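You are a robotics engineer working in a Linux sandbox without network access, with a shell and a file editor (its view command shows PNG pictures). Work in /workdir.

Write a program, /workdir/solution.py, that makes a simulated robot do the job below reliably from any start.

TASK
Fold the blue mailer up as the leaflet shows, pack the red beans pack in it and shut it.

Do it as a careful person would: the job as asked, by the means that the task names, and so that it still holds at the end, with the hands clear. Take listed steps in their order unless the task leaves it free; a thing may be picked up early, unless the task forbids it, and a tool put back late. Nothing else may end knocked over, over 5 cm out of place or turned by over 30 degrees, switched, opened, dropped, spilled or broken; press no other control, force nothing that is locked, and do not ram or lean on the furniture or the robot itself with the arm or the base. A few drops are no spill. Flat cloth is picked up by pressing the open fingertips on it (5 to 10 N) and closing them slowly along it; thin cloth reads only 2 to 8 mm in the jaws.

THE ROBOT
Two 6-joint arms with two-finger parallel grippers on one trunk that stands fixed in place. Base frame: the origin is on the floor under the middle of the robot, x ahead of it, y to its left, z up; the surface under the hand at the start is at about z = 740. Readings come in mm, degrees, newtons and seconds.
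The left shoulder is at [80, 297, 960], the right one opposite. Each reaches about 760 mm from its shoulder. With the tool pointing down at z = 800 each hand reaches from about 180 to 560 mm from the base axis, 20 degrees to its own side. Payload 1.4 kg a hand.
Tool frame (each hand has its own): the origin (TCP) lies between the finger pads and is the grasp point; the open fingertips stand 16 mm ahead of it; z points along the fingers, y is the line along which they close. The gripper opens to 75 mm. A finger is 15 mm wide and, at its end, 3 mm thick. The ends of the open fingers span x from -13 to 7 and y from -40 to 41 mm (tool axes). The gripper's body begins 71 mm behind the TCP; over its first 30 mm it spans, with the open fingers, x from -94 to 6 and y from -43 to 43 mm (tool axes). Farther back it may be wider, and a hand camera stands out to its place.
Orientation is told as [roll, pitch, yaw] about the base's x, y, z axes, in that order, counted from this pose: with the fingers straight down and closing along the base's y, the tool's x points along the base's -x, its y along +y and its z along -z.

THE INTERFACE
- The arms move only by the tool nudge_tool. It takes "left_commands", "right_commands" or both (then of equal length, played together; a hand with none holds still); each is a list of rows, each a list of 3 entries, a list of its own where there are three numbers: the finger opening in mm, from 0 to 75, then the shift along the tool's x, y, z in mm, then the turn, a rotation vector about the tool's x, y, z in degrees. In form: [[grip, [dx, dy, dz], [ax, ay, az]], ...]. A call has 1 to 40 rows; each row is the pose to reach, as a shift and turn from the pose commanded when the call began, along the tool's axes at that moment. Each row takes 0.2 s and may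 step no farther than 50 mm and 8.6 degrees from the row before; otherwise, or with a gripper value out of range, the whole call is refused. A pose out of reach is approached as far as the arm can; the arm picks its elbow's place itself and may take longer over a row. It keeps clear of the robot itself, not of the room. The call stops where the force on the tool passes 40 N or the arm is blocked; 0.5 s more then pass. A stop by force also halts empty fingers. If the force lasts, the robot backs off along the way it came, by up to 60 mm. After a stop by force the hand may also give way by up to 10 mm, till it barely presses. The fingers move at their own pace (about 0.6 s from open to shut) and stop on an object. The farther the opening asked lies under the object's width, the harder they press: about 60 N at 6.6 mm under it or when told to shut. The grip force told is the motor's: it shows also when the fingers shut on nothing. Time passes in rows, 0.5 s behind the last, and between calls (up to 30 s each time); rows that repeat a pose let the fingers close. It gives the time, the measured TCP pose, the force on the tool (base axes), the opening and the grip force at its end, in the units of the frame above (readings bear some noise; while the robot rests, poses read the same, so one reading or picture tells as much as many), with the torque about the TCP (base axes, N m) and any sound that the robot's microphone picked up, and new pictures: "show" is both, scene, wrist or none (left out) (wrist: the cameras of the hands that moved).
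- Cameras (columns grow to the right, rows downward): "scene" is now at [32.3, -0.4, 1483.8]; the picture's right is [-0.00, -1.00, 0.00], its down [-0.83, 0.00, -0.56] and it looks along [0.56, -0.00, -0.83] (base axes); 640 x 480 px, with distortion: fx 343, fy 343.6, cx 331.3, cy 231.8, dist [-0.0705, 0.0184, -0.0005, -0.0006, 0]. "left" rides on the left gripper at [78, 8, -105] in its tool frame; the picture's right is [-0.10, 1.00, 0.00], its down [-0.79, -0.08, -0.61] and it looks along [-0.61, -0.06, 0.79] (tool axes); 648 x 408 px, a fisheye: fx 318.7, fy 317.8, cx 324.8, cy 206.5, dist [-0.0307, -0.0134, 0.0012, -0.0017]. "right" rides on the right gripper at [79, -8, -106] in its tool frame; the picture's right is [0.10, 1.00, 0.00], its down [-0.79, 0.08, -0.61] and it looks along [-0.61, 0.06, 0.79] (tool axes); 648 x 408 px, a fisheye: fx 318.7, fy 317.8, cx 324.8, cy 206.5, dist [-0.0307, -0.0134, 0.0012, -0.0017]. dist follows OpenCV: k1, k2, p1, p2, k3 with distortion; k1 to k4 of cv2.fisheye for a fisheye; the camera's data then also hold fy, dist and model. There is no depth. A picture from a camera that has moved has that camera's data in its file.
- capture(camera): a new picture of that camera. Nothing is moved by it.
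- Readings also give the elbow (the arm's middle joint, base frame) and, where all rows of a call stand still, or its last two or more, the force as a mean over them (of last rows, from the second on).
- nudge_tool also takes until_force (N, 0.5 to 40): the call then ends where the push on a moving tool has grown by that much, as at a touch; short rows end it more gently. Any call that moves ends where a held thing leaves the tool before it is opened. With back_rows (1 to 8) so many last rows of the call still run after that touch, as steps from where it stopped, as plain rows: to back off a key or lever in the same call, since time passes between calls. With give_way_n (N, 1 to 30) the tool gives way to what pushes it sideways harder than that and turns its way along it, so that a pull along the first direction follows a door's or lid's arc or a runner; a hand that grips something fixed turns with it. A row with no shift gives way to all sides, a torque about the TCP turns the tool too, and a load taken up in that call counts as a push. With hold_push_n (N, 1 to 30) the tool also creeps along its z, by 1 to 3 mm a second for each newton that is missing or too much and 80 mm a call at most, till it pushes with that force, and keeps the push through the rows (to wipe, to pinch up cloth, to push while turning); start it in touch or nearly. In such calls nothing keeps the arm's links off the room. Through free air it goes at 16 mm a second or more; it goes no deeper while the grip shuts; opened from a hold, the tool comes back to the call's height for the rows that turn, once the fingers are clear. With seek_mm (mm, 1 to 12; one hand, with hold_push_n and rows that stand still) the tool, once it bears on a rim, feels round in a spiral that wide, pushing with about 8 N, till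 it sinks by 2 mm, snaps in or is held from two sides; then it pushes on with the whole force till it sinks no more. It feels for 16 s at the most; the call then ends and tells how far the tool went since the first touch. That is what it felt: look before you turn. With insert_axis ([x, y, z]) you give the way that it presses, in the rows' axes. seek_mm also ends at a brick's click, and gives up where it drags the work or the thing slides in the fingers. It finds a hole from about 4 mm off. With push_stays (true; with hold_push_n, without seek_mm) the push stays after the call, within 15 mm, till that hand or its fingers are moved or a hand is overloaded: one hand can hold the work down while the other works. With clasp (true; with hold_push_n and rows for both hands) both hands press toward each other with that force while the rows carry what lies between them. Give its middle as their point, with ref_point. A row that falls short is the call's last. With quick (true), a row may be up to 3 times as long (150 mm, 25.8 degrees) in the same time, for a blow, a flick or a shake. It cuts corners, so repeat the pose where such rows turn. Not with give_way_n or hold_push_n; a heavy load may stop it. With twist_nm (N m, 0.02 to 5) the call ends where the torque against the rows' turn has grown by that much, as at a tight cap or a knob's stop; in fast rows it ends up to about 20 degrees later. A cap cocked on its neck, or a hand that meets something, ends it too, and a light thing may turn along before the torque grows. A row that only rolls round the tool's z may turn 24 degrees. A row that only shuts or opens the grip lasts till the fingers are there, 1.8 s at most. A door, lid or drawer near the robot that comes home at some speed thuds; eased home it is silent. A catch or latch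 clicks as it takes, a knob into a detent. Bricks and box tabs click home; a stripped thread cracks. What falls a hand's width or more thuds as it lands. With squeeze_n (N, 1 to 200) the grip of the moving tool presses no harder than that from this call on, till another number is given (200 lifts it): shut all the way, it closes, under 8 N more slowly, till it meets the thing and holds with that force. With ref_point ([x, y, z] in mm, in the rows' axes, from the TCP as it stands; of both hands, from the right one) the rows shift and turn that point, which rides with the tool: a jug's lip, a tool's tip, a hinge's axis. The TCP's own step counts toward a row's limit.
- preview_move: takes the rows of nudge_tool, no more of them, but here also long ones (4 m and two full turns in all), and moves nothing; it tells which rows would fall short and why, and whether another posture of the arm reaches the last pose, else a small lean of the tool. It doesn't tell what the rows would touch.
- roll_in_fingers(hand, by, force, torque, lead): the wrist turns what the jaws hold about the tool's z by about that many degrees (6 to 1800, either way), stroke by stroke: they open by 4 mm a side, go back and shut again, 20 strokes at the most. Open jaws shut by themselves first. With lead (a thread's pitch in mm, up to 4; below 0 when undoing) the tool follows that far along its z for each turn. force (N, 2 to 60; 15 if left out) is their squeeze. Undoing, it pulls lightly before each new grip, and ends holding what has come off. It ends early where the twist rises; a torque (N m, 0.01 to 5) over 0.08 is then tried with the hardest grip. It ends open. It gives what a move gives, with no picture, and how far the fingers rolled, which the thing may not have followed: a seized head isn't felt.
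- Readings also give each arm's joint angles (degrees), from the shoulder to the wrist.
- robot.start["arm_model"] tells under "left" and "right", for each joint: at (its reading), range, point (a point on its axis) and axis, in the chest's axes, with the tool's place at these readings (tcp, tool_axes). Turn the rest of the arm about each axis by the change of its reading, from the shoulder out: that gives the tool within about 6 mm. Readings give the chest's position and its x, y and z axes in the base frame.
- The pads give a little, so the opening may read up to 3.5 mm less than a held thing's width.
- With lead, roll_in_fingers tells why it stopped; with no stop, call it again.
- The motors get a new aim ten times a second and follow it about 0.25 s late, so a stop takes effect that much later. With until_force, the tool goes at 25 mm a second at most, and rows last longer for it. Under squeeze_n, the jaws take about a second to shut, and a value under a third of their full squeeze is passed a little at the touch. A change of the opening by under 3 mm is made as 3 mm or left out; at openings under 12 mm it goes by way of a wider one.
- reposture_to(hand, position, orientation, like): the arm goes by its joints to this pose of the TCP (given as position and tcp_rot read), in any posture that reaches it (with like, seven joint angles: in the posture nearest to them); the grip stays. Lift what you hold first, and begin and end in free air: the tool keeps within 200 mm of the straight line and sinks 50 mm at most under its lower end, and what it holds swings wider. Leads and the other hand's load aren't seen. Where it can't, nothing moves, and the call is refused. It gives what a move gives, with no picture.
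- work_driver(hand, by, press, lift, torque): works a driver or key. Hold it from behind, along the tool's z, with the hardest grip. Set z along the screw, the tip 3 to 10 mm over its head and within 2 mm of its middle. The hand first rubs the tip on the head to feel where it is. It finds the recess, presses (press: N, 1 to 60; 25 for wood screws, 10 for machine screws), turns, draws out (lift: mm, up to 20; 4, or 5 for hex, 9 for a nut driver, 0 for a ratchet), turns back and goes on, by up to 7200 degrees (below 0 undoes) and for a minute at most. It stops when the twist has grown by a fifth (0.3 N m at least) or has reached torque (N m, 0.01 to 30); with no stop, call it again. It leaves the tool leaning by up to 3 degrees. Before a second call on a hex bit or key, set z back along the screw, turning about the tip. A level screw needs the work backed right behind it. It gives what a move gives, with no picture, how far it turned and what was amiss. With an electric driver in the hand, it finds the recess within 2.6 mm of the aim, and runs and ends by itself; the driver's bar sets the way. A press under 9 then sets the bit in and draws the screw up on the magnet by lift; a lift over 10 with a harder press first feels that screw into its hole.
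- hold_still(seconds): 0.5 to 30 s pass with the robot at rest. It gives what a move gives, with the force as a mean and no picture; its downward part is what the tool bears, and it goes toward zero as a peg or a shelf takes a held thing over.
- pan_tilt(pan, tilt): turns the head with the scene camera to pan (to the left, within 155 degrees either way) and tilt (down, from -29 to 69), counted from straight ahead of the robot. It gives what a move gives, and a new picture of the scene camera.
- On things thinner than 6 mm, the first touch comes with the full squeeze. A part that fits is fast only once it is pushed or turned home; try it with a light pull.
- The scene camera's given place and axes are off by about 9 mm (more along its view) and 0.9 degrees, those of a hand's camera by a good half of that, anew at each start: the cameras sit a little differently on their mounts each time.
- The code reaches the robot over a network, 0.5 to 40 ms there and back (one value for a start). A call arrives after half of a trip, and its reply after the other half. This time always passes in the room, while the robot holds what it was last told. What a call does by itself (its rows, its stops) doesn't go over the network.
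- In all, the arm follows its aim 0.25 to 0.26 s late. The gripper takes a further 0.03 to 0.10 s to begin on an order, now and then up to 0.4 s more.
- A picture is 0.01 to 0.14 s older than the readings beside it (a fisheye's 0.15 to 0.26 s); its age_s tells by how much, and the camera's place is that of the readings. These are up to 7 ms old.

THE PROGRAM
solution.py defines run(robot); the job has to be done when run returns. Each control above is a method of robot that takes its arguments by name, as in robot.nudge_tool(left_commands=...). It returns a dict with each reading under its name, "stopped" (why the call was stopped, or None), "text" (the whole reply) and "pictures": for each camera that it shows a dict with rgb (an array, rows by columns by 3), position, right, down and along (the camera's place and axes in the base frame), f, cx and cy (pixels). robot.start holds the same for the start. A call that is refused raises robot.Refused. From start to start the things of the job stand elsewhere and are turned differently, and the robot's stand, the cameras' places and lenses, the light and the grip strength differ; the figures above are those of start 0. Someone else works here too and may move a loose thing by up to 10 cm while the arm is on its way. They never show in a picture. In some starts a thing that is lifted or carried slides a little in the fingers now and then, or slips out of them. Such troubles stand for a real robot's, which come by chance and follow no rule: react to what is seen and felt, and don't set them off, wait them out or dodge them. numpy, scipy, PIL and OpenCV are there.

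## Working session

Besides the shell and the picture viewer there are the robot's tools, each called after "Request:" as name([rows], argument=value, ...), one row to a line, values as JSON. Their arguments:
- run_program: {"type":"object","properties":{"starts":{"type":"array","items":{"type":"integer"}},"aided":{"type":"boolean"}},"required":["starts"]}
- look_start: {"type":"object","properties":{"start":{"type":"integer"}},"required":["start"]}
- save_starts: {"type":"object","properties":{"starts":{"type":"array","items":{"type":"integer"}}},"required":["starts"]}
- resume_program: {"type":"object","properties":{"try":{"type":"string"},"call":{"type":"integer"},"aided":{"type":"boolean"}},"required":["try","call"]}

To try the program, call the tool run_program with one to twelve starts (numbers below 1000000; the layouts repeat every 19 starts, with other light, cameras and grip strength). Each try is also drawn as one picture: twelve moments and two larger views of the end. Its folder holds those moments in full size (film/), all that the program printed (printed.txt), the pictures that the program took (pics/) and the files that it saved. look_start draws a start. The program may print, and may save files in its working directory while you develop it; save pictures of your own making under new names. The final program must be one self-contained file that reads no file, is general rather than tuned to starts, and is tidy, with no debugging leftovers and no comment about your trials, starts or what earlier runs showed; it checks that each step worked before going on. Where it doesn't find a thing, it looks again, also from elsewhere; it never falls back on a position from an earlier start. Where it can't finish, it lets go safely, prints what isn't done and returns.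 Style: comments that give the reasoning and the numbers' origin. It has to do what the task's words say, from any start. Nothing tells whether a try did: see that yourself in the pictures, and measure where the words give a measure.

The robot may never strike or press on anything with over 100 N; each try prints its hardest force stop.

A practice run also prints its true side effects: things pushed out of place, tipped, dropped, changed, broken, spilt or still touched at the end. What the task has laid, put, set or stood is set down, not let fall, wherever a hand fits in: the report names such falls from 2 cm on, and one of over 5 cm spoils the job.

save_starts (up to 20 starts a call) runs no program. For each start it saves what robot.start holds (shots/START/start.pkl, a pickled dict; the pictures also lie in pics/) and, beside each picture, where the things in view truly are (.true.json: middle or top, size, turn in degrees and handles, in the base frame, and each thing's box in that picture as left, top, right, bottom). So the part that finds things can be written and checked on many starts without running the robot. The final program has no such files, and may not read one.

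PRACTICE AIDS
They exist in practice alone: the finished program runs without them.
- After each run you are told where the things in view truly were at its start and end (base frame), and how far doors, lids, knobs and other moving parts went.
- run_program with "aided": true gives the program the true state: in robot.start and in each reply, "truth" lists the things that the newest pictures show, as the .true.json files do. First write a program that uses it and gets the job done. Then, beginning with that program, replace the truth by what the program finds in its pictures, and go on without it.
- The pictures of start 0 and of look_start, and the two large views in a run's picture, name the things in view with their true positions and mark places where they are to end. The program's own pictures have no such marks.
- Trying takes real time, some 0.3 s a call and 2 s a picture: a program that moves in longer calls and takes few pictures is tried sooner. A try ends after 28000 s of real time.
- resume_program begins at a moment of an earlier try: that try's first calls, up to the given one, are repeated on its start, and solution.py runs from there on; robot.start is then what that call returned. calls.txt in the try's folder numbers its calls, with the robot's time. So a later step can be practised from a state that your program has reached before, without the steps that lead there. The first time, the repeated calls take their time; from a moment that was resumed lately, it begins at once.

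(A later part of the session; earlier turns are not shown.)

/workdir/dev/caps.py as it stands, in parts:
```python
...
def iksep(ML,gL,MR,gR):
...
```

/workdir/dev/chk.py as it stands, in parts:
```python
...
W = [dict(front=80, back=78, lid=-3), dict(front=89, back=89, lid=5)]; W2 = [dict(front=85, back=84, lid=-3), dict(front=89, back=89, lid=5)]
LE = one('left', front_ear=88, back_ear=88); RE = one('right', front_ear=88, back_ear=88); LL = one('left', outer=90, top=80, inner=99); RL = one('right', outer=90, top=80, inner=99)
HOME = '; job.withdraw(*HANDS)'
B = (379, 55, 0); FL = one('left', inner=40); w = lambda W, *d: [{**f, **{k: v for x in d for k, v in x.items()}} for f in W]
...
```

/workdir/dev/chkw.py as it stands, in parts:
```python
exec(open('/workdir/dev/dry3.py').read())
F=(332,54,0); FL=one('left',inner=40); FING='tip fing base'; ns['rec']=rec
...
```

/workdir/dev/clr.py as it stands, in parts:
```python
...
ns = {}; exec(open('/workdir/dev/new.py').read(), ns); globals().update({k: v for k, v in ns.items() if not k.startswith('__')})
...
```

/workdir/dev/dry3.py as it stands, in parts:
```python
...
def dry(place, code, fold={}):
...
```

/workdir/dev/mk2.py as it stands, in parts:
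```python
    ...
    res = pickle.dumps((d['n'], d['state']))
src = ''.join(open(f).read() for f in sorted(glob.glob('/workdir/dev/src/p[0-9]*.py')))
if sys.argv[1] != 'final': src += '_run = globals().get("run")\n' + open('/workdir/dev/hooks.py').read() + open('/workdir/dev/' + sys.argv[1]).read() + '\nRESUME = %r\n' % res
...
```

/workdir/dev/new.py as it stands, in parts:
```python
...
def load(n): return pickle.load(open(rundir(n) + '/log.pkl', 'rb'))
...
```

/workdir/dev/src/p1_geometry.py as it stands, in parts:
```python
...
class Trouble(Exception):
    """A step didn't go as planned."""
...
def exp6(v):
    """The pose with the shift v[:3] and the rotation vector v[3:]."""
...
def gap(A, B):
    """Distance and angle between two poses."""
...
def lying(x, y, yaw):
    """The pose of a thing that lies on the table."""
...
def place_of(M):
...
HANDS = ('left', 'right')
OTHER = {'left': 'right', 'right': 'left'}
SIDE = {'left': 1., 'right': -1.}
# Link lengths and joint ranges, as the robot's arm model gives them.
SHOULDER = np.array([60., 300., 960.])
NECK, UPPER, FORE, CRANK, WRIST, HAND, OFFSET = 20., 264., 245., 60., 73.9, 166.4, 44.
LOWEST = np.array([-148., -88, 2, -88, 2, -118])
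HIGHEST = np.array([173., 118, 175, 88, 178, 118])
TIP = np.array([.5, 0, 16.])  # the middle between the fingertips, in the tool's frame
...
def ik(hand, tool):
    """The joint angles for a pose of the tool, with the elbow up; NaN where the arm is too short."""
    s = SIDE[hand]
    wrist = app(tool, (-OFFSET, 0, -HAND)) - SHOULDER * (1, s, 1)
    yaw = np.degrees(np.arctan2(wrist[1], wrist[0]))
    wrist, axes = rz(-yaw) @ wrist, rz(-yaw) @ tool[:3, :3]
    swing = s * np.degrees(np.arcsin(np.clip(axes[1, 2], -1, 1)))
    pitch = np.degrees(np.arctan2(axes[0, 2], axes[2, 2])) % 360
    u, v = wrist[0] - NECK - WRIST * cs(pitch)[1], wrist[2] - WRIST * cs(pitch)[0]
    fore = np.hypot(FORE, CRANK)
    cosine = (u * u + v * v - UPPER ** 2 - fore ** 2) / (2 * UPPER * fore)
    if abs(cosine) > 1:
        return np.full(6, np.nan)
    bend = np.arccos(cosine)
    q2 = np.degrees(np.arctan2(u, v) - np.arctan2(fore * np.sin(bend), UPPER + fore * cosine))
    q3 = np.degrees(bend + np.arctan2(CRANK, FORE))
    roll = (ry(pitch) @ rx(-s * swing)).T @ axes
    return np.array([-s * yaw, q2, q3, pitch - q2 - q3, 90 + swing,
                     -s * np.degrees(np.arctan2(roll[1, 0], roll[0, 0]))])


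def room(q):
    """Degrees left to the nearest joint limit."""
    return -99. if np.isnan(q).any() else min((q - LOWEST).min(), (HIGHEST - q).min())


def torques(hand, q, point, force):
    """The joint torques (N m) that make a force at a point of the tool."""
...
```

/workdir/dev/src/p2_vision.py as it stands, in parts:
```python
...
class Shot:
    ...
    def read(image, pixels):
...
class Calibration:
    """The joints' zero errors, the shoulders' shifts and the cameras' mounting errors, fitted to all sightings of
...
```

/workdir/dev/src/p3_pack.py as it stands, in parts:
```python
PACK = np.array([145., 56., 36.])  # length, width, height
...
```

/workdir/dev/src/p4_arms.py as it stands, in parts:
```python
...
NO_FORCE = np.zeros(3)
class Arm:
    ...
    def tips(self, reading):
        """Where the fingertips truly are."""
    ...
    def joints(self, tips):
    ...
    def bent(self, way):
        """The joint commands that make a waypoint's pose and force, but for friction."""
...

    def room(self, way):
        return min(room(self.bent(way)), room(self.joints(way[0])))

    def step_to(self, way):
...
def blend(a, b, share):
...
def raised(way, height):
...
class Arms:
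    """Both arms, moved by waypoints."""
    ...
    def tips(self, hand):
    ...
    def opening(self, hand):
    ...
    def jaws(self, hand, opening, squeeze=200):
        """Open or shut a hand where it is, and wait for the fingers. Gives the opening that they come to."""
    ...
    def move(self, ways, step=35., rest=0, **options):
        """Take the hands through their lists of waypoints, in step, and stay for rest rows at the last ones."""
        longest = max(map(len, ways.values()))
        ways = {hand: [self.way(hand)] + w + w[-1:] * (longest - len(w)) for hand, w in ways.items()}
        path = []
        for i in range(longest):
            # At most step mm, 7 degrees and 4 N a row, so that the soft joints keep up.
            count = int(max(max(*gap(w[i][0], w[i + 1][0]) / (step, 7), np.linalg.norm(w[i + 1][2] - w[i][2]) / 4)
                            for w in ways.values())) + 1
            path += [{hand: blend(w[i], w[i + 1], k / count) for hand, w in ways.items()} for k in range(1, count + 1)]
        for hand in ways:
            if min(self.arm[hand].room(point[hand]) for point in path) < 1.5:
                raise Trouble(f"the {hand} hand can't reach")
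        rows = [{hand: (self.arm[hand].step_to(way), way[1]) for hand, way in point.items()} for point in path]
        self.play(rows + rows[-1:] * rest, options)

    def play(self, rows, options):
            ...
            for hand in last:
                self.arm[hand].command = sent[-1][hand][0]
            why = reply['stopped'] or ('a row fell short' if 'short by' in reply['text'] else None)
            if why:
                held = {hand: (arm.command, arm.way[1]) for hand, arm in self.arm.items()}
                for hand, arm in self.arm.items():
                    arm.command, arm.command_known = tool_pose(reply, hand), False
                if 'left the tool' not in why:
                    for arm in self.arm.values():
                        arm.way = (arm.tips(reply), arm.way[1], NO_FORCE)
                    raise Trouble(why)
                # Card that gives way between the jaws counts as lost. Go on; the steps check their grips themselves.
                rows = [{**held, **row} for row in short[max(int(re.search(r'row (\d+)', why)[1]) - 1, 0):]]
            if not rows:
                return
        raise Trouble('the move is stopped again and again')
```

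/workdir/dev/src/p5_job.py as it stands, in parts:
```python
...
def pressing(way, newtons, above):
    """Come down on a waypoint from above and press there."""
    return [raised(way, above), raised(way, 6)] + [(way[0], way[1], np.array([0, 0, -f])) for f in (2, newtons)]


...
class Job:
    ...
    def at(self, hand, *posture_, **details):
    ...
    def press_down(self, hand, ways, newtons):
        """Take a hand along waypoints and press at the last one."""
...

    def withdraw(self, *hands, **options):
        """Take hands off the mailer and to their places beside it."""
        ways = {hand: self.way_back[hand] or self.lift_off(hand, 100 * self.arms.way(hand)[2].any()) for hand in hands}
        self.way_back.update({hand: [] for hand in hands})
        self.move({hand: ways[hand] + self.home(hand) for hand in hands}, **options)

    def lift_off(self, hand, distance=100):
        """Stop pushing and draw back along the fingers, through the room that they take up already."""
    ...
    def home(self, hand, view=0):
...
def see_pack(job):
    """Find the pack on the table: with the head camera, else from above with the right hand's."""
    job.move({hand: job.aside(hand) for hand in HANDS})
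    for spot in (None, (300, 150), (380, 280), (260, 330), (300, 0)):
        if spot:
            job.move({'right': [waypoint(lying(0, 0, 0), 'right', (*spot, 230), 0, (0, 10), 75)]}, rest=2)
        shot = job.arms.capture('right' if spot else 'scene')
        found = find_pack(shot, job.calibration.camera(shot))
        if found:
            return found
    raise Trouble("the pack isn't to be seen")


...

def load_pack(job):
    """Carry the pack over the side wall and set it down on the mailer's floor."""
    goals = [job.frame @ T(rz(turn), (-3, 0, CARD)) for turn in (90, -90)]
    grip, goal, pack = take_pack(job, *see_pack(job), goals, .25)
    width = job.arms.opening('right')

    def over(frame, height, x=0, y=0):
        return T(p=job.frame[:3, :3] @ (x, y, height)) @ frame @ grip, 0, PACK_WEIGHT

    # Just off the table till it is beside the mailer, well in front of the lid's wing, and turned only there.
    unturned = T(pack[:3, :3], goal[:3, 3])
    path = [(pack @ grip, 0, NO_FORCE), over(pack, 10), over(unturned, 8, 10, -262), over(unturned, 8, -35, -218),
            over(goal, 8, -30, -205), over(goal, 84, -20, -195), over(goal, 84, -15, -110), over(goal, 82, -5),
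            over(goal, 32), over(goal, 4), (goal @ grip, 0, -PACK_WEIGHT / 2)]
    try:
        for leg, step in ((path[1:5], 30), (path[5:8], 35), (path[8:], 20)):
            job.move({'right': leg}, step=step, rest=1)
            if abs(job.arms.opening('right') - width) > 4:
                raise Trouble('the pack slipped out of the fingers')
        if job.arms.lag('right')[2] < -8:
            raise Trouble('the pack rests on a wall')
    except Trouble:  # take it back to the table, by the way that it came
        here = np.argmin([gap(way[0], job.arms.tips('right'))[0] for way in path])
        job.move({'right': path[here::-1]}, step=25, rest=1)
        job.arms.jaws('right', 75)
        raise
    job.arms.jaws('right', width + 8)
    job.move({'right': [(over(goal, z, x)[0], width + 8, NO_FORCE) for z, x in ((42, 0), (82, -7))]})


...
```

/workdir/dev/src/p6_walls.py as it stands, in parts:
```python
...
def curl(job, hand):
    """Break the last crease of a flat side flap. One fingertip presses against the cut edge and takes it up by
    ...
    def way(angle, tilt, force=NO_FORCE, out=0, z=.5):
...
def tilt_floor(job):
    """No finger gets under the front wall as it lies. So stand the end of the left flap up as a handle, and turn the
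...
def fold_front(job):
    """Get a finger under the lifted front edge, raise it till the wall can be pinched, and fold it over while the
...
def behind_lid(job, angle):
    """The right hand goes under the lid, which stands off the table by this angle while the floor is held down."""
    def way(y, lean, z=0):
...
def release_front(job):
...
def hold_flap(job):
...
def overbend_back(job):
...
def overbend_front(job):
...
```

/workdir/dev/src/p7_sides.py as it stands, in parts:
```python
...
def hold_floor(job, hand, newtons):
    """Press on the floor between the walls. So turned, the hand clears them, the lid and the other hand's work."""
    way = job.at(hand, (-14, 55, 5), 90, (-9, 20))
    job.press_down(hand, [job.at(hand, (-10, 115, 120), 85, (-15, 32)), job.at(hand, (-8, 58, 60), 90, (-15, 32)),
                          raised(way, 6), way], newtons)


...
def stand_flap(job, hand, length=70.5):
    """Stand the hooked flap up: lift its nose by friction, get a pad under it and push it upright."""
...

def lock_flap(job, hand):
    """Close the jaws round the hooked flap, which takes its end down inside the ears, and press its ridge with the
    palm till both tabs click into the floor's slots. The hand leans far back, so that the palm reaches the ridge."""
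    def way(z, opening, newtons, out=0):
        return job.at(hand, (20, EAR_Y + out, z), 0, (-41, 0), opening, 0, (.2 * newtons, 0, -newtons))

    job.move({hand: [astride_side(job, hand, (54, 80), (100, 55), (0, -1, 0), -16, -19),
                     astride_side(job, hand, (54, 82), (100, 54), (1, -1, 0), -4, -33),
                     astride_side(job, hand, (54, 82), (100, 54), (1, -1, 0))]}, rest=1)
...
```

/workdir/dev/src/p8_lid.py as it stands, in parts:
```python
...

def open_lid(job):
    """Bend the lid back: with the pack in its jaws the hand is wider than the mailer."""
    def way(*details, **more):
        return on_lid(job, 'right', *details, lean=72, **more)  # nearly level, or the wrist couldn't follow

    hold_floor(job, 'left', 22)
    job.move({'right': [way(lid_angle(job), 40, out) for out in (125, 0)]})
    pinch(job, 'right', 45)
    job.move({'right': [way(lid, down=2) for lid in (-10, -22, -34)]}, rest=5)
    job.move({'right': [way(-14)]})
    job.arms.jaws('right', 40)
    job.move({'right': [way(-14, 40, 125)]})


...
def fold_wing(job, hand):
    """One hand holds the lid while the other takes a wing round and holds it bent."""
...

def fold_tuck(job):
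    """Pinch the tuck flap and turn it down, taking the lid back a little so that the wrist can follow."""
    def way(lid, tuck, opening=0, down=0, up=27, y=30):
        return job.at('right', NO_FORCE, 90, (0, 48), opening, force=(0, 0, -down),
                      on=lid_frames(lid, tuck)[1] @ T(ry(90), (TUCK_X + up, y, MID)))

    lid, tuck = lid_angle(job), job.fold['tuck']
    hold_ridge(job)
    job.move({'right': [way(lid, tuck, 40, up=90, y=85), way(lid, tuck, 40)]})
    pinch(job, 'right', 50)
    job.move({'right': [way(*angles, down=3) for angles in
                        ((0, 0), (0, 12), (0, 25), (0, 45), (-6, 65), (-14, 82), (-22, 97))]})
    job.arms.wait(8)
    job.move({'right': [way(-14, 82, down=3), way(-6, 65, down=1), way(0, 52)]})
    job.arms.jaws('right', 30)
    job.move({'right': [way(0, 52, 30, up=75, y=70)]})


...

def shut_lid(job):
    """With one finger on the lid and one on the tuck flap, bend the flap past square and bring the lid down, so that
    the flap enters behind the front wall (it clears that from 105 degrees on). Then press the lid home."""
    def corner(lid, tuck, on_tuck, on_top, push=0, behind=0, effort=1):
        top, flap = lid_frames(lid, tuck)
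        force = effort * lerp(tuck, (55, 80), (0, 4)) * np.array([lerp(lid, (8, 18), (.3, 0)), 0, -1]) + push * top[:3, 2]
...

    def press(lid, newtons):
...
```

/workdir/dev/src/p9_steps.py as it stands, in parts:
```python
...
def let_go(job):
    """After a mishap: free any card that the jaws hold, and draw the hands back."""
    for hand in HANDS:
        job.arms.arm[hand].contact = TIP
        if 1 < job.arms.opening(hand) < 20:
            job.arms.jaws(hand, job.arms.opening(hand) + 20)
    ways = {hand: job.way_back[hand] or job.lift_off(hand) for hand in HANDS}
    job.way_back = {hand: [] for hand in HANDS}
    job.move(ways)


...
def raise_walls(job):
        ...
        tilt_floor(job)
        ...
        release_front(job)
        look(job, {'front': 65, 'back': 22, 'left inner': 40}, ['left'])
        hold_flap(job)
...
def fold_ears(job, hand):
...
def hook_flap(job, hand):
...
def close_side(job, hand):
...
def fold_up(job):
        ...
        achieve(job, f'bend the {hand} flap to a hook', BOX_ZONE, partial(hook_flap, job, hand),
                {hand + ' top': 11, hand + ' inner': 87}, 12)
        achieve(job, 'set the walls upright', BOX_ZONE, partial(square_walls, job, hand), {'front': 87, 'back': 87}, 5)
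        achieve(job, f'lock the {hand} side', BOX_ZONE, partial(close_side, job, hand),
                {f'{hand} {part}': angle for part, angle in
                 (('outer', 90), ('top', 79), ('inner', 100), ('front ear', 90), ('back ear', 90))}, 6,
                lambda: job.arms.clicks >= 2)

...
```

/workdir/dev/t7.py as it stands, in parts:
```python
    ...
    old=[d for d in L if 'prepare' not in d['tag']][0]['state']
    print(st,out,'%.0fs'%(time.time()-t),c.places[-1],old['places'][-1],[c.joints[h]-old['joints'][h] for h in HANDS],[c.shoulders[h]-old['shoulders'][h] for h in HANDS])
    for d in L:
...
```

```bash
cd /workdir/dev && export OMP_NUM_THREADS=1 && cat > t8.py <<'E'
exec(open('/workdir/dev/dry3.py').read())
ns['rec']=rec
for run,st,n in ((80,8,142),(80,3,132),(80,7,130),(80,11,130)):
    L={d['n']:d for d in pickle.load(open('/workdir/runs/%03d_start%d/log.pkl'%(run,st),'rb'))}
    for hand in HANDS:
        ds=[d for d in L.values() if d['tag'].startswith('lock_flap') and d['moved']==[hand]]
        if not ds: continue
        s=ds[0]['state']; _i=Calibration.__init__
        def ini(self): _i(self); self.joints.update(s['joints']); self.shoulders.update(s['shoulders'])
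        Calibration.__init__=ini
        r=dry(place_of(s['job']['frame']),'hold_floor(job,"%s", 25); stand_flap(job,"%s"); lock_flap(job,"%s")'%(OTHER[hand],hand,hand)); Calibration.__init__=_i
        g={}
        for x in r:
            sep=iksep(x[3],x[2][1],*x[4]) if x[1]=='left' else iksep(*x[4],x[3],x[2][1]); g.setdefault(x[0]+x[1][0],[]).append(sep)
        print(st,hand,place_of(s['job']['frame']),s['shoulders']['left'],s['shoulders']['right'],s['joints']['left'],s['joints']['right'])
        print('   ',{k:(min(v),v.index(min(v))) for k,v in g.items() if min(v)[0]<30})
        if st==8: print([x[0] for x in g[[k for k in g if 'withdraw' in k][0]]])
E
python3 t8.py
```

```text
8 left [376.   55.4  -0.2] [2.6 0.2 1.4] [ 1.7 -5.2  1.4] [-0.6 -0.6  1.5 -1.3 -0.5  1.1] [-0.4  0.   0.9 -1.4 -1.9  1.6]
    {'withdraw:59r': ((2, 'l4', 'l4'), 7)}
[49, 41, 30, 21, 14, 9, 6, 2, 33, 42, 53, 70, 92, 98, 107, 116, 124]
3 left [380.2  55.3  -0.5] [-5.1  0.4  2.7] [ 1.4 -1.4  0.5] [-0.7 -0.   0.7 -1.7 -1.1  1.4] [ 0.3  0.1  0.3 -0.7  0.2 -1.4]
    {'withdraw:59r': ((13, 'l4', 'l4'), 7)}
3 right [377.9  58.8  -1.5] [-5.1  0.4  2.7] [ 1.4 -1.4  0.5] [-0.7 -0.   0.7 -1.7 -1.1  1.4] [ 0.3  0.1  0.3 -0.7  0.2 -1.4]
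    {'withdraw:59l': ((25, 'l4c', 'l4'), 4)}
7 left [378.4  51.9  -0.6] [ 3.7 -1.1 -0.1] [-5.4  1.6  0.7] [ 0.2 -0.   0.4  0.2  0.7  1.6] [ 0.4 -0.1  0.3 -2.   1.9 -1.8]
    {'withdraw:59r': ((27, 'l4', 'l4'), 7)}
7 right [373.4  57.5  -1. ] [ 3.7 -1.1 -0.1] [-5.4  1.6  0.7] [ 0.2 -0.   0.4  0.2  0.7  1.6] [ 0.4 -0.1  0.3 -2.   1.9 -1.8]
    {'withdraw:59l': ((28, 'l4c', 'l4'), 5)}
11 left [377.2  55.3  -0. ] [ 5.3 -2.3 -2.6] [ 0.2 -3.6 -0.1] [ 0.4 -0.5  0.4  1.   2.6  2.8] [-0.1  0.3  0.1 -0.5 -1.3 -0.2]
    {'withdraw:59r': ((17, 'l4', 'l4'), 7)}
11 right [375.8  54.8  -0.6] [ 5.3 -2.3 -2.6] [ 0.2 -3.6 -0.1] [ 0.4 -0.5  0.4  1.   2.6  2.8] [-0.1  0.3  0.1 -0.5 -1.3 -0.2]
    {'withdraw:59l': ((25, 'l4c', 'l4'), 4)}
```

```bash
cd /workdir/dev && export OMP_NUM_THREADS=1 && cat > ed.py <<'E'
def sub(path, a, b, n=1):
    path = '/workdir/dev/src/' + path if not path.startswith('/') else path
    s = open(path).read(); assert s.count(a) == n, (path, a, s.count(a)); open(path, 'w').write(s.replace(a, b))
P1,P2,P2B,P3,P4,P5,P6,P7,P8,P9='p1_geometry.py p2_vision.py p2b_fit.py p3_pack.py p4_arms.py p5_job.py p6_walls.py p7_sides.py p8_lid.py p9_steps.py'.split()
E
python3 - <<'E'
from ed import *
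sub(P7, '''    way = job.at(hand, (-14, 55, 5), 90, (-9, 20))
    job.press_down(hand, [job.at(hand, (-10, 115, 120), 85, (-15, 32)), job.at(hand, (-8, 58, 60), 90, (-15, 32)),
                          raised(way, 6), way], newtons)
''', '''    way = job.at(hand, (-12, 42, 5), 90, (-9, 29))
    job.press_down(hand, [job.at(hand, (-10, 115, 120), 85, (-15, 32)), job.at(hand, (-8, 54, 60), 90, (-15, 32)),
                          *(raised(way, z) for z in (16, 7, 3, 0))], newtons)
''')
sub(P5, '''        self.way_back.update({hand: [] for hand in hands})
        self.move({hand: ways[hand] + self.home(hand) for hand in hands}, **options)
''', '''        self.move({hand: ways[hand] + self.home(hand) for hand in hands}, **options)
        self.way_back.update({hand: [] for hand in hands})
''')
sub(P5, "[raised(way, above), raised(way, 6)] + [", "[raised(way, z) for z in (above, 15, 6)] + [")
sub(P4, '''                    for arm in self.arm.values():
                        arm.way = (arm.tips(reply), arm.way[1], NO_FORCE)
''', '''                    for hand, arm in self.arm.items():  # jaws that grip stay shut
                        arm.way = (arm.tips(reply), self.opening(hand) * (reply[hand + '_finger_force'] < 3), NO_FORCE)
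''')
sub(P9, '''    """After a mishap: free any card that the jaws hold, and draw the hands back."""
    for hand in HANDS:
        job.arms.arm[hand].contact = TIP
        if 1 < job.arms.opening(hand) < 20:
            job.arms.jaws(hand, job.arms.opening(hand) + 20)
    ways = {hand: job.way_back[hand] or job.lift_off(hand) for hand in HANDS}
    job.way_back = {hand: [] for hand in HANDS}
    job.move(ways)
''', '''    """After a mishap: free any card that the jaws hold and draw the hands back, last the one that holds it down."""
    for hand in sorted(HANDS, key=lambda hand: len(job.way_back[hand])):
        job.arms.arm[hand].contact, width = TIP, job.arms.opening(hand)
        if 1 < width < 45:
            job.arms.jaws(hand, 26 if width < 6 else 55)  # a hooked flap springs wide
        way_back, job.way_back[hand] = job.way_back[hand], []
        job.move({hand: way_back or job.lift_off(hand)})
''')
sub(P9, '''                {hand + ' top': 11, hand + ' inner': 87}, 12)''', '''                {hand + ' inner': 98}, 11)''')
sub(P9, '''                {f'{hand} {part}': angle for part, angle in
                 (('outer', 90), ('top', 79), ('inner', 100), ('front ear', 90), ('back ear', 90))}, 6,
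                lambda: job.arms.clicks >= 2)''', '''                {hand + ' outer': 90, hand + ' top': 79, hand + ' inner': 100}, 6, lambda: job.arms.clicks >= 2)''')
E
cat > cals.py <<'E'
# margins of every step under the calibrations met so far
exec(open('/workdir/dev/dry3.py').read())
ns['rec']=rec
if not os.path.exists('cals.pkl'):
    C={}
    for f in sorted(glob.glob('/workdir/runs/*/log.pkl'))[-60:]:
        L=pickle.load(open(f,'rb'))
        if L and 'state' in L[-1] and 'shoulders' in L[-1]['state'] and len(L[-1]['state']['places'])>2: s=L[-1]['state']; C[f.split('/')[-2].split('_')[1]]=(s['joints'],s['shoulders'])
    pickle.dump(C,open('cals.pkl','wb'))
C=pickle.load(open('cals.pkl','rb')); print(len(C))
F,B=(332,54,0),(379,55,0); H='; job.withdraw(*HANDS)'
S={'curl':(F,'curl(job,"right"); job.withdraw(*HANDS); curl(job,"left")',{}),
 'walls':(F,'tilt_floor(job); fold_front(job); behind_lid(job,22); release_front(job); job.withdraw("left"); hold_flap(job); overbend_back(job); overbend_front(job)',dict(back=22)),
 'pack':(B,'load_pack(job)',{}),'open':(B,'open_lid(job)',dict(back=88)),'tuck':(B,'fold_tuck(job)',dict(back=88)),'shut':(B,'shut_lid(job)',dict(back=88,tuck=52))}
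for h in HANDS:
    S['ears'+h[0]]=(B,'fold_ears(job,"%s")'%h,dict(back=70,front=70)); S['hook'+h[0]]=(B,'hook_flap(job,"%s")'%h,{'back':70,'front':70,'left inner':42}); S['side'+h[0]]=(B,'close_side(job,"%s")'%h,{}); S['wing'+h[0]]=(B,'fold_wing(job,"%s")'%h,dict(back=88,lid=-8))
_i=Calibration.__init__
for k in sys.argv[1:] or S:
    pl,code,fold=S[k]; W={}
    for c,(J,Sh) in C.items():
        def ini(self): _i(self); self.joints.update(J); self.shoulders.update(Sh)
        Calibration.__init__=ini
        if k=='pack': Arms.opening=lambda s,h:55; ns['find_pack']=lambda *a:(lying(510,-220,0),PACK); Arms.shots=lambda s:[None]; Calibration.camera=lambda s,x:None
        else: Arms.opening = lambda s, h: 2.3 if s.way(h)[1] == 0 else s.way(h)[1]
        g={}
        for x in dry(pl,code+H,fold):
            sep=iksep(x[3],x[2][1],*x[4]) if x[1]=='left' else iksep(*x[4],x[3],x[2][1]); g.setdefault(x[0]+x[1][0],[]).append((sep,x[5]))
        for n,v in g.items(): W.setdefault(n,[]).append((min(a[0] for a in v),min(a[1] for a in v),[a[0] for a in v].index(min(a[0] for a in v)),len(v)))
    for n,v in W.items():
        a=sorted(x[0][0] for x in v); j=sorted(x[1] for x in v)
        if a[0]<22 or j[0]<4: print(k,n,'sep %d med %d'%(a[0],np.median(a)),min(v)[0][1:],'@%d/%d'%min(v)[2:],'J %.1f med %.1f'%(j[0],np.median(j)))
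E
python3 cals.py curl 2>&1 | tail; (python3 cals.py walls earsl earsr hookl hookr > c1.txt 2>&1 &  python3 cals.py sidel sider open pack wingl wingr tuck shut > c2.txt 2>&1; wait); cat c1.txt c2.txt | cut -c1-200; python3 chk.py | grep "^--\|press_down\|withdraw"
```

```text
9
9
d: [job.at(hand, (60, 215, 130), 0, (0, 40)), job.at(hand, (125, 170, 110), 0, (2, 45)),
    ~~~~~~~~^^^^^^^^^^^^^^^^^^^^^^^^^^^^^^^^^^^^^^^^^^^^^^^^^^^^^^^^^^^^^^^^^^^^^^^^^^^^^^^^^^^^^^^^^^^^^
                     way(62, 0), way(72, 0), way(82, .6), way(92, 1.2)]}, rest=2)
                     ^^^^^^^^^^^^^^^^^^^^^^^^^^^^^^^^^^^^^^^^^^^^^^^^^^^^^^^^^^^^
  File "/workdir/dev/src/p4_arms.py", line 124, in move
    raise Trouble(f"the {hand} hand can't reach")
Trouble: the left hand can't reach

d: [job.at(hand, (60, 215, 130), 0, (0, 40)), job.at(hand, (125, 170, 110), 0, (2, 45)),
    ~~~~~~~~^^^^^^^^^^^^^^^^^^^^^^^^^^^^^^^^^^^^^^^^^^^^^^^^^^^^^^^^^^^^^^^^^^^^^^^^^^^^^^^^^^^^^^^^^^^^^
                     way(62, 0), way(72, 0), way(82, .6), way(92, 1.2)]}, rest=2)
                     ^^^^^^^^^^^^^^^^^^^^^^^^^^^^^^^^^^^^^^^^^^^^^^^^^^^^^^^^^^^^
  File "/workdir/dev/src/p4_arms.py", line 124, in move
    raise Trouble(f"the {hand} hand can't reach")
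Trouble: the left hand can't reach

9
sidel withdraw:58r sep 16 med 30 ('pl+', 'finW') @8/31 J 38.6 med 42.8
sider withdraw:58l sep 16 med 28 ('finW', 'pl+') @8/31 J 35.2 med 38.1
pack load_pack:261r sep -13 med 22 ('plW', 'l4') @32/38 J 9.0 med 19.5
pack load_pack:271r sep 11 med 36 ('finW', 'l4c') @0/1 J 24.0 med 33.4
pack load_pack:272r sep -14 med 21 ('plW', 'l4') @2/4 J 9.5 med 20.0
pack withdraw:58l sep -10 med 24 ('plW', 'l4') @0/8 J 38.3 med 41.7
pack withdraw:58r sep -10 med 24 ('plW', 'l4') @0/8 J 9.5 med 20.0
kdir/dev/src/p8_lid.py", line 61, in fold_wing
    job.move({holder: [on_lid(job, holder, lid_angle(job), 40, out) for out in (110, 0)],
    ~~~~~~~~^^^^^^^^^^^^^^^^^^^^^^^^^^^^^^^^^^^^^^^^^^^^^^^^^^^^^^^^^^^^^^^^^^^^^^^^^^^^^
              hand: [job.at(hand, (70, 215, 150), 0, (-2, 45))]})
              ^^^^^^^^^^^^^^^^^^^^^^^^^^^^^^^^^^^^^^^^^^^^^^^^^^^
  File "/workdir/dev/src/p4_arms.py", line 124, in move
    raise Trouble(f"the {hand} hand can't reach")
Trouble: the left hand can't reach

kdir/dev/src/p8_lid.py", line 61, in fold_wing
    job.move({holder: [on_lid(job, holder, lid_angle(job), 40, out) for out in (110, 0)],
    ~~~~~~~~^^^^^^^^^^^^^^^^^^^^^^^^^^^^^^^^^^^^^^^^^^^^^^^^^^^^^^^^^^^^^^^^^^^^^^^^^^^^^
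              hand: [job.at(hand, (70, 215, 150), 0, (-2, 45))]})
              ^^^^^^^^^^^^^^^^^^^^^^^^^^^^^^^^^^^^^^^^^^^^^^^^^^^
  File "/workdir/dev/src/p4_arms.py", line 124, in move
    raise Trouble(f"the {hand} hand can't reach")
Trouble: the left hand can't reach

kdir/dev/src/p8_lid.py", line 61, in fold_wing
    job.move({holder: [on_lid(job, holder, lid_angle(job), 40, out) for out in (110, 0)],
    ~~~~~~~~^^^^^^^^^^^^^^^^^^^^^^^^^^^^^^^^^^^^^^^^^^^^^^^^^^^^^^^^^^^^^^^^^^^^^^^^^^^^^
              hand: [job.at(hand, (70, 215, 150), 0, (-2, 45))]})
              ^^^^^^^^^^^^^^^^^^^^^^^^^^^^^^^^^^^^^^^^^^^^^^^^^^^
  File "/workdir/dev/src/p4_arms.py", line 124, in move
    raise Trouble(f"the {hand} hand can't reach")
Trouble: the left hand can't reach

kdir/dev/src/p8_lid.py", line 61, in fold_wing
    job.move({holder: [on_lid(job, holder, lid_angle(job), 40, out) for out in (110, 0)],
    ~~~~~~~~^^^^^^^^^^^^^^^^^^^^^^^^^^^^^^^^^^^^^^^^^^^^^^^^^^^^^^^^^^^^^^^^^^^^^^^^^^^^^
              hand: [job.at(hand, (70, 215, 150), 0, (-2, 45))]})
              ^^^^^^^^^^^^^^^^^^^^^^^^^^^^^^^^^^^^^^^^^^^^^^^^^^^
  File "/workdir/dev/src/p4_arms.py", line 124, in move
    raise Trouble(f"the {hand} hand can't reach")
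Trouble: the left hand can't reach

kdir/dev/src/p8_lid.py", line 61, in fold_wing
    job.move({holder: [on_lid(job, holder, lid_angle(job), 40, out) for out in (110, 0)],
    ~~~~~~~~^^^^^^^^^^^^^^^^^^^^^^^^^^^^^^^^^^^^^^^^^^^^^^^^^^^^^^^^^^^^^^^^^^^^^^^^^^^^^
              hand: [job.at(hand, (70, 215, 150), 0, (-2, 45))]})
              ^^^^^^^^^^^^^^^^^^^^^^^^^^^^^^^^^^^^^^^^^^^^^^^^^^^
  File "/workdir/dev/src/p4_arms.py", line 124, in move
    raise Trouble(f"the {hand} hand can't reach")
Trouble: the left hand can't reach

kdir/dev/src/p8_lid.py", line 61, in fold_wing
    job.move({holder: [on_lid(job, holder, lid_angle(job), 40, out) for out in (110, 0)],
    ~~~~~~~~^^^^^^^^^^^^^^^^^^^^^^^^^^^^^^^^^^^^^^^^^^^^^^^^^^^^^^^^^^^^^^^^^^^^^^^^^^^^^
              hand: [job.at(hand, (70, 215, 150), 0, (-2, 45))]})
              ^^^^^^^^^^^^^^^^^^^^^^^^^^^^^^^^^^^^^^^^^^^^^^^^^^^
  File "/workdir/dev/src/p4_arms.py", line 124, in move
    raise Trouble(f"the {hand} hand can't reach")
Trouble: the left hand can't reach

kdir/dev/src/p8_lid.py", line 61, in fold_wing
    job.move({holder: [on_lid(job, holder, lid_angle(job), 40, out) for out in (110, 0)],
    ~~~~~~~~^^^^^^^^^^^^^^^^^^^^^^^^^^^^^^^^^^^^^^^^^^^^^^^^^^^^^^^^^^^^^^^^^^^^^^^^^^^^^
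              hand: [job.at(hand, (70, 215, 150), 0, (-2, 45))]})
              ^^^^^^^^^^^^^^^^^^^^^^^^^^^^^^^^^^^^^^^^^^^^^^^^^^^
  File "/workdir/dev/src/p4_arms.py", line 124, in move
    raise Trouble(f"the {hand} hand can't reach")
Trouble: the left hand can't reach

kdir/dev/src/p8_lid.py", line 61, in fold_wing
    job.move({holder: [on_lid(job, holder, lid_angle(job), 40, out) for out in (110, 0)],
    ~~~~~~~~^^^^^^^^^^^^^^^^^^^^^^^^^^^^^^^^^^^^^^^^^^^^^^^^^^^^^^^^^^^^^^^^^^^^^^^^^^^^^
              hand: [job.at(hand, (70, 215, 150), 0, (-2, 45))]})
              ^^^^^^^^^^^^^^^^^^^^^^^^^^^^^^^^^^^^^^^^^^^^^^^^^^^
  File "/workdir/dev/src/p4_arms.py", line 124, in move
    raise Trouble(f"the {hand} hand can't reach")
Trouble: the left hand can't reach

wingr fold_wing:61l sep 180 med 180 ('finW', 'finW') @1/17 J 2.2 med 2.2
-- earsL
press_down:52 r n17  plate/front -1@11
withdraw:58 r n20  plate/front -1@0
-- earsR
press_down:52 l n17  plate/front -1@11
withdraw:58 l n20  plate/front -1@0
-- rollL
press_down:52 r n17  plate/front -1@11
withdraw:58 r n24  plate/front -1@0
-- standL
press_down:52 r n18  plate/front -1@11
withdraw:58 l n32  tip/left front ear 2@0
withdraw:58 r n32  plate/front -1@0
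-- lockL
withdraw:58 r n31  plate/front -1@0
-- rollR
press_down:52 l n17  plate/front -1@11
withdraw:58 l n28  plate/front -1@0
-- standR
press_down:52 l n18  plate/front -1@11
withdraw:58 l n32  plate/front -1@0
withdraw:58 r n32  tip/right front ear 3@0
-- lockR
withdraw:58 l n31  plate/front -1@0
-- open
press_down:52 l n18  plate/front -1@11
withdraw:58 l n27  plate/front -1@0
-- shut
-- wingR
-- wingL
-- tuck
press_down:52 l n22  tip/left inner -1@17 tip/left top -1@17 tip/left outer 1@17
withdraw:58 l n30  tip/left inner -1@0 tip/left top -1@0 tip/left outer 1@0
```

```bash
cd /workdir/dev && export OMP_NUM_THREADS=1 && python3 - <<'E'
s=open('cals.py').read()
a=s.index("_i=Calibration.__init__")
s=s[:a].replace("ns['rec']=rec","ns['rec']=rec; _room=Arm.room; Arm.room=lambda s,w:(_room(s,w) if sys._getframe(1).f_code.co_name!='<genexpr>' or sys._getframe(2).f_code.co_name!='move' else 9)")+'''_i=Calibration.__init__; rng=np.random.default_rng(0)
def which(x):
    a=job.arms.arm[x[1]]; q=a.bent(x[2]); p=a.joints(x[2][0]); m=np.r_[np.minimum(q,p)-LOWEST,HIGHEST-np.maximum(q,p)]
    return (-99,'nan') if np.isnan(m).any() else (m.min(),'q%d%s'%(m.argmin()%6+1,'-+'[m.argmin()//6]))
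for k in sys.argv[1:] or S:
    pl,code,fold=S[k]; W={}; zone=np.array((11,20,7) if pl==F else (8,15,5) if k[:4] in 'ears hook side' else (24,25,10))
    for c,(J,Sh) in list(C.items())*2:
        def ini(self): _i(self); self.joints.update(J); self.shoulders.update(Sh)
        Calibration.__init__=ini
        if k=='pack': Arms.opening=lambda s,h:55; ns['find_pack']=lambda *a:(lying(510,-220,0),PACK); Arms.shots=lambda s:[None]; Calibration.camera=lambda s,x:None
        else: Arms.opening = lambda s, h: 2.3 if s.way(h)[1] == 0 else s.way(h)[1]
        g={}; off=zone*rng.choice([-.8,0,.8],3)
        for x in dry(pl+off,code+H,fold):
            sep=iksep(x[3],x[2][1],*x[4]) if x[1]=='left' else iksep(*x[4],x[3],x[2][1]); g.setdefault(x[0]+x[1][0],[]).append((sep if sep[0]>-99 else (99,'',''),which(x)))
        for n,v in g.items(): A,B_=[a[0] for a in v],[a[1] for a in v]; W.setdefault(n,[]).append(((min(A),A.index(min(A)),tuple(off)),(min(B_),B_.index(min(B_)),tuple(off)),len(v)))
    for n,v in W.items():
        a=min(x[0] for x in v); j=min(x[1] for x in v); out=''
        if a[0][0]<15: out+=' sep %d med %d %s/%s @%d %s'%(a[0][0],np.median([x[0][0][0] for x in v]),*a[0][1:],a[1],np.array(a[2]))
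        if j[0][0]<2.5: out+=' J %.1f med %.1f %s @%d %s'%(j[0][0],np.median([x[1][0][0] for x in v]),j[0][1],j[1],np.array(j[2]))
        if out: print(k,n,'n%d'%v[0][2],out)
'''
open('cals.py','w').write(s)
E
(python3 cals.py curl walls earsl earsr hookl hookr > c1.txt 2>&1 &  python3 cals.py sidel sider open pack wingl wingr tuck shut > c2.txt 2>&1; wait); cat c1.txt c2.txt | cut -c1-170 | head -70
```

```text
numpy/linalg/_linalg.py:2431: RuntimeWarning: invalid value encountered in 
  r = _umath_linalg.det(a, signature=signature)
9
Traceback (most recent call last):
  File "/workdir/dev/cals.py", line 29, in <module>
    for x in dry(pl+off,code+H,fold):
             ~~~^^^^^^^^^^^^^^^^^^^^
  File "<string>", line 22, in dry
  File "<string>", line 1, in <module>
  File "/workdir/dev/src/p9_steps.py", line 93, in fold_ears
    right_walls(job, hand, 76)
    ~~~~~~~~~~~^^^^^^^^^^^^^^^
  File "/workdir/dev/src/p9_steps.py", line 86, in right_walls
    right_back_wall(job, hand)
    ~~~~~~~~~~~~~~~^^^^^^^^^^^
  File "/workdir/dev/src/p7_sides.py", line 64, in right_back_wall
    job.move({hand: [job.at(hand, (60, 215, 130), 0, (0, 40)), job.at(hand, (125, 170, 110), 0, (2, 45)),
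    ~~~~~~~~^^^^^^^^^^^^^^^^^^^^^^^^^^^^^^^^^^^^^^^^^^^^^^^^^^^^^^^^^^^^^^^^^^^^^^^^^^^^^^^^^^^^^^^^^^^^^
  File "/workdir/dev/src/p4_arms.py", line 126, in move
    self.play(rows + rows[-1:] * rest, options)
    ~~~~~~~~~^^^^^^^^^^^^^^^^^^^^^^^^^^^^^^^^^^
  File "/workdir/dev/src/p4_arms.py", line 133, in play
    count = int(max((gap(last[hand], row[hand][0]) / self.ROW).max() for hand in row)) + 1
                ~~~^^^^^^^^^^^^^^^^^^^^^^^^^^^^^^^^^^^^^^^^^^^^^^^^^^^^^^^^^^^^^^^^^^
  File "/workdir/dev/src/p4_arms.py", line 133, in <genexpr>
    count = int(max((gap(last[hand], row[hand][0]) / self.ROW).max() for hand in row)) + 1
                     ~~~^^^^^^^^^^^^^^^^^^^^^^^^^^
  File "/workdir/dev/src/p1_geometry.py", line 76, in gap
    v = log6(inv(A) @ B)
  File "/workdir/dev/src/p1_geometry.py", line 71, in log6
    return np.r_[M[:3, 3], Rotation.from_matrix(M[:3, :3]).as_rotvec(degrees=True)]
                           ~~~~~~~~~~~~~~~~~~~~^^^^^^^^^^^
  File "scipy/spatial/transform/_rotation.pyx", line 1159, in scipy.spatial.transform._rotation.Rotation.from_matrix
numpy.linalg.LinAlgError: SVD did not converge
numpy/linalg/_linalg.py:2431: RuntimeWarning: invalid value encountered in 
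  r = _umath_linalg.det(a, signature=signature)
9
Traceback (most recent call last):
  File "/workdir/dev/cals.py", line 29, in <module>
    for x in dry(pl+off,code+H,fold):
             ~~~^^^^^^^^^^^^^^^^^^^^
  File "<string>", line 22, in dry
  File "<string>", line 1, in <module>
  File "/workdir/dev/src/p8_lid.py", line 41, in open_lid
    job.move({'right': [way(lid, down=2) for lid in (-10, -22, -34)]}, rest=5)
    ~~~~~~~~^^^^^^^^^^^^^^^^^^^^^^^^^^^^^^^^^^^^^^^^^^^^^^^^^^^^^^^^^^^^^^^^^^
  File "/workdir/dev/src/p4_arms.py", line 126, in move
    self.play(rows + rows[-1:] * rest, options)
    ~~~~~~~~~^^^^^^^^^^^^^^^^^^^^^^^^^^^^^^^^^^
  File "/workdir/dev/src/p4_arms.py", line 133, in play
    count = int(max((gap(last[hand], row[hand][0]) / self.ROW).max() for hand in row)) + 1
                ~~~^^^^^^^^^^^^^^^^^^^^^^^^^^^^^^^^^^^^^^^^^^^^^^^^^^^^^^^^^^^^^^^^^^
  File "/workdir/dev/src/p4_arms.py", line 133, in <genexpr>
    count = int(max((gap(last[hand], row[hand][0]) / self.ROW).max() for hand in row)) + 1
                     ~~~^^^^^^^^^^^^^^^^^^^^^^^^^^
  File "/workdir/dev/src/p1_geometry.py", line 76, in gap
    v = log6(inv(A) @ B)
  File "/workdir/dev/src/p1_geometry.py", line 71, in log6
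    return np.r_[M[:3, 3], Rotation.from_matrix(M[:3, :3]).as_rotvec(degrees=True)]
                           ~~~~~~~~~~~~~~~~~~~~^^^^^^^^^^^
  File "scipy/spatial/transform/_rotation.pyx", line 1159, in scipy.spatial.transform._rotation.Rotation.from_matrix
```

```bash
cd /workdir/dev && export OMP_NUM_THREADS=1 && python3 - <<'E'
from ed import *
sub(P1, '''# Link lengths and joint ranges, as the robot's arm model gives them.''', '''# Link lengths and joint ranges, as the robot's arm model gives them. The elbow is kept from being straight (at 14).''')
sub(P1, "LOWEST = np.array([-148., -88, 2, -88, 2, -118])", "LOWEST = np.array([-148., -88, 22, -88, 2, -118])")
sub(P1, '''with the elbow up; NaN where the arm is too short."""''', '''with the elbow up; where the arm is too short, it is overstretched."""''')
sub(P1, '''    if abs(cosine) > 1:
        return np.full(6, np.nan)
    bend = np.arccos(cosine)
''', '''    bend = np.arccos(max(cosine, -1)) if cosine < 1 else -np.arccosh(cosine)
''')
sub(P1, '''def room(q):
    """Degrees left to the nearest joint limit."""
    return -99. if np.isnan(q).any() else min((q - LOWEST).min(), (HIGHEST - q).min())


''', '')
sub(P4, '''    def room(self, way):
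        return min(room(self.bent(way)), room(self.joints(way[0])))
''', '''    def margins(self, way):
        """Degrees left to each joint's limits, as commanded and as it comes to stand."""
        q = np.array([self.bent(way), self.joints(way[0])])
        return np.minimum(q - LOWEST, HIGHEST - q).min(0)

    def room(self, way):
        return self.margins(way).min()

    def within_reach(self, way):
        """A waypoint, turned about the fingertips by as little as keeps the joints off their limits."""
        def turned(v):
            return way[0] @ exp6(np.r_[0, 0, 0, v]), *way[1:]

        if self.room(way) >= 2:
            return way
        turn = least_squares(lambda v: np.r_[v / 10, np.minimum(self.margins(turned(v)) - 2, 0)], np.zeros(3)).x
        if np.linalg.norm(turn) > 15 or self.room(turned(turn)) < 1:
            raise Trouble(f"the {self.hand} hand can't reach")
        return turned(turn)
''')
sub(P4, '''            path += [{hand: blend(w[i], w[i + 1], k / count) for hand, w in ways.items()} for k in range(1, count + 1)]
        for hand in ways:
            if min(self.arm[hand].room(point[hand]) for point in path) < 1.5:
                raise Trouble(f"the {hand} hand can't reach")
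''', '''            path += [{hand: self.arm[hand].within_reach(blend(w[i], w[i + 1], k / count)) for hand, w in ways.items()}
                     for k in range(1, count + 1)]
''')
s=open('cals.py').read()
s=s.replace("; _room=Arm.room; Arm.room=lambda s,w:(_room(s,w) if sys._getframe(1).f_code.co_name!='<genexpr>' or sys._getframe(2).f_code.co_name!='move' else 9)","""; _wr=Arm.within_reach; FIX={}
def wr(s,w):
    try: v=_wr(s,w); FIX[id(v)]=(v,gap(v[0],w[0])[1],s.margins(w))
    except Trouble: v=w; FIX[id(v)]=(v,99,s.margins(w))
    return v
Arm.within_reach=wr""")
a=s.index("def which(x):"); b=s.index("for k in sys.argv")
s=s[:a]+"def which(x): _,t,m=FIX[id(x[2])]; return (-round(t,1),'q%d %.0f'%(m.argmin()+1,m.min()))\n"+s[b:]
s=s.replace("if j[0][0]<2.5: out+=' J","if j[0][0]<-1.5: out+=' turn")
open('cals.py','w').write(s)
E
grep -n "[^.]room(" src/*.py caps.py dry3.py | head; (python3 cals.py curl walls earsl earsr hookl hookr > c1.txt 2>&1 &  python3 cals.py sidel sider open pack wingl wingr tuck shut > c2.txt 2>&1; wait); cat c1.txt c2.txt | cut -c1-170 | head -50
```

```text
src/p4_arms.py:37:    def room(self, way):
9
earsl right_back_wall:64l n22  turn -2.0 med 0.0 q4 -12 @14 [ 0. 12. -4.]
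earsl right_back_wall:66l n10  turn -1.7 med 0.0 q4 -5 @5 [ 0. 12. -4.]
earsr right_back_wall:64r n22  turn -2.2 med 0.0 q3 -30 @17 [ 6.4 12.   4. ]
earsr right_back_wall:66r n10  turn -2.2 med 0.0 q3 -30 @2 [ 6.4 12.   4. ]
hookl right_back_wall:64l n12  turn -3.0 med 0.0 q3 -27 @5 [ 6.4 12.  -4. ]
hookl right_back_wall:66l n10  turn -2.6 med 0.0 q3 -21 @5 [ 6.4 12.  -4. ]
hookr right_back_wall:64r n12  turn -3.9 med 0.0 q3 -38 @8 [ 0. 12.  4.]
hookr right_back_wall:66r n10  turn -3.9 med 0.0 q3 -38 @2 [ 0. 12.  4.]
9
open open_lid:41r n6  turn -2.8 med 0.0 q3 -41 @5 [ 19.2 -20.    8. ]
open open_lid:44r n4  turn -4.5 med 0.0 q4 -33 @3 [ 19.2 -20.    8. ]
pack load_pack:261r n38  sep -11 med 21 plW/l4 @33 [-19.2   0.   -8. ]
pack load_pack:271r n1  sep 9 med 37 finW/l4c @0 [-19.2   0.   -8. ]
pack load_pack:272r n4  sep -13 med 20 plW/l4 @2 [-19.2   0.   -8. ]
pack withdraw:58l n8  sep -8 med 22 plW/l4 @0 [-19.2   0.   -8. ]
pack withdraw:58r n8  sep -8 med 22 plW/l4 @0 [-19.2   0.   -8. ]
wingl fold_wing:61r n18  turn -7.9 med 0.0 q3 -45 @13 [ 19.2 -20.    8. ]
wingl fold_wing:61l n18  turn -5.5 med 0.0 q4 -25 @11 [19.2 20.  -8. ]
wingr fold_wing:61l n17  turn -10.6 med -0.9 q4 -44 @13 [19.2 20.  -8. ]
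wingr fold_wing:70l n9  turn -2.3 med 0.0 q4 -3 @3 [19.2 20.  -8. ]
```

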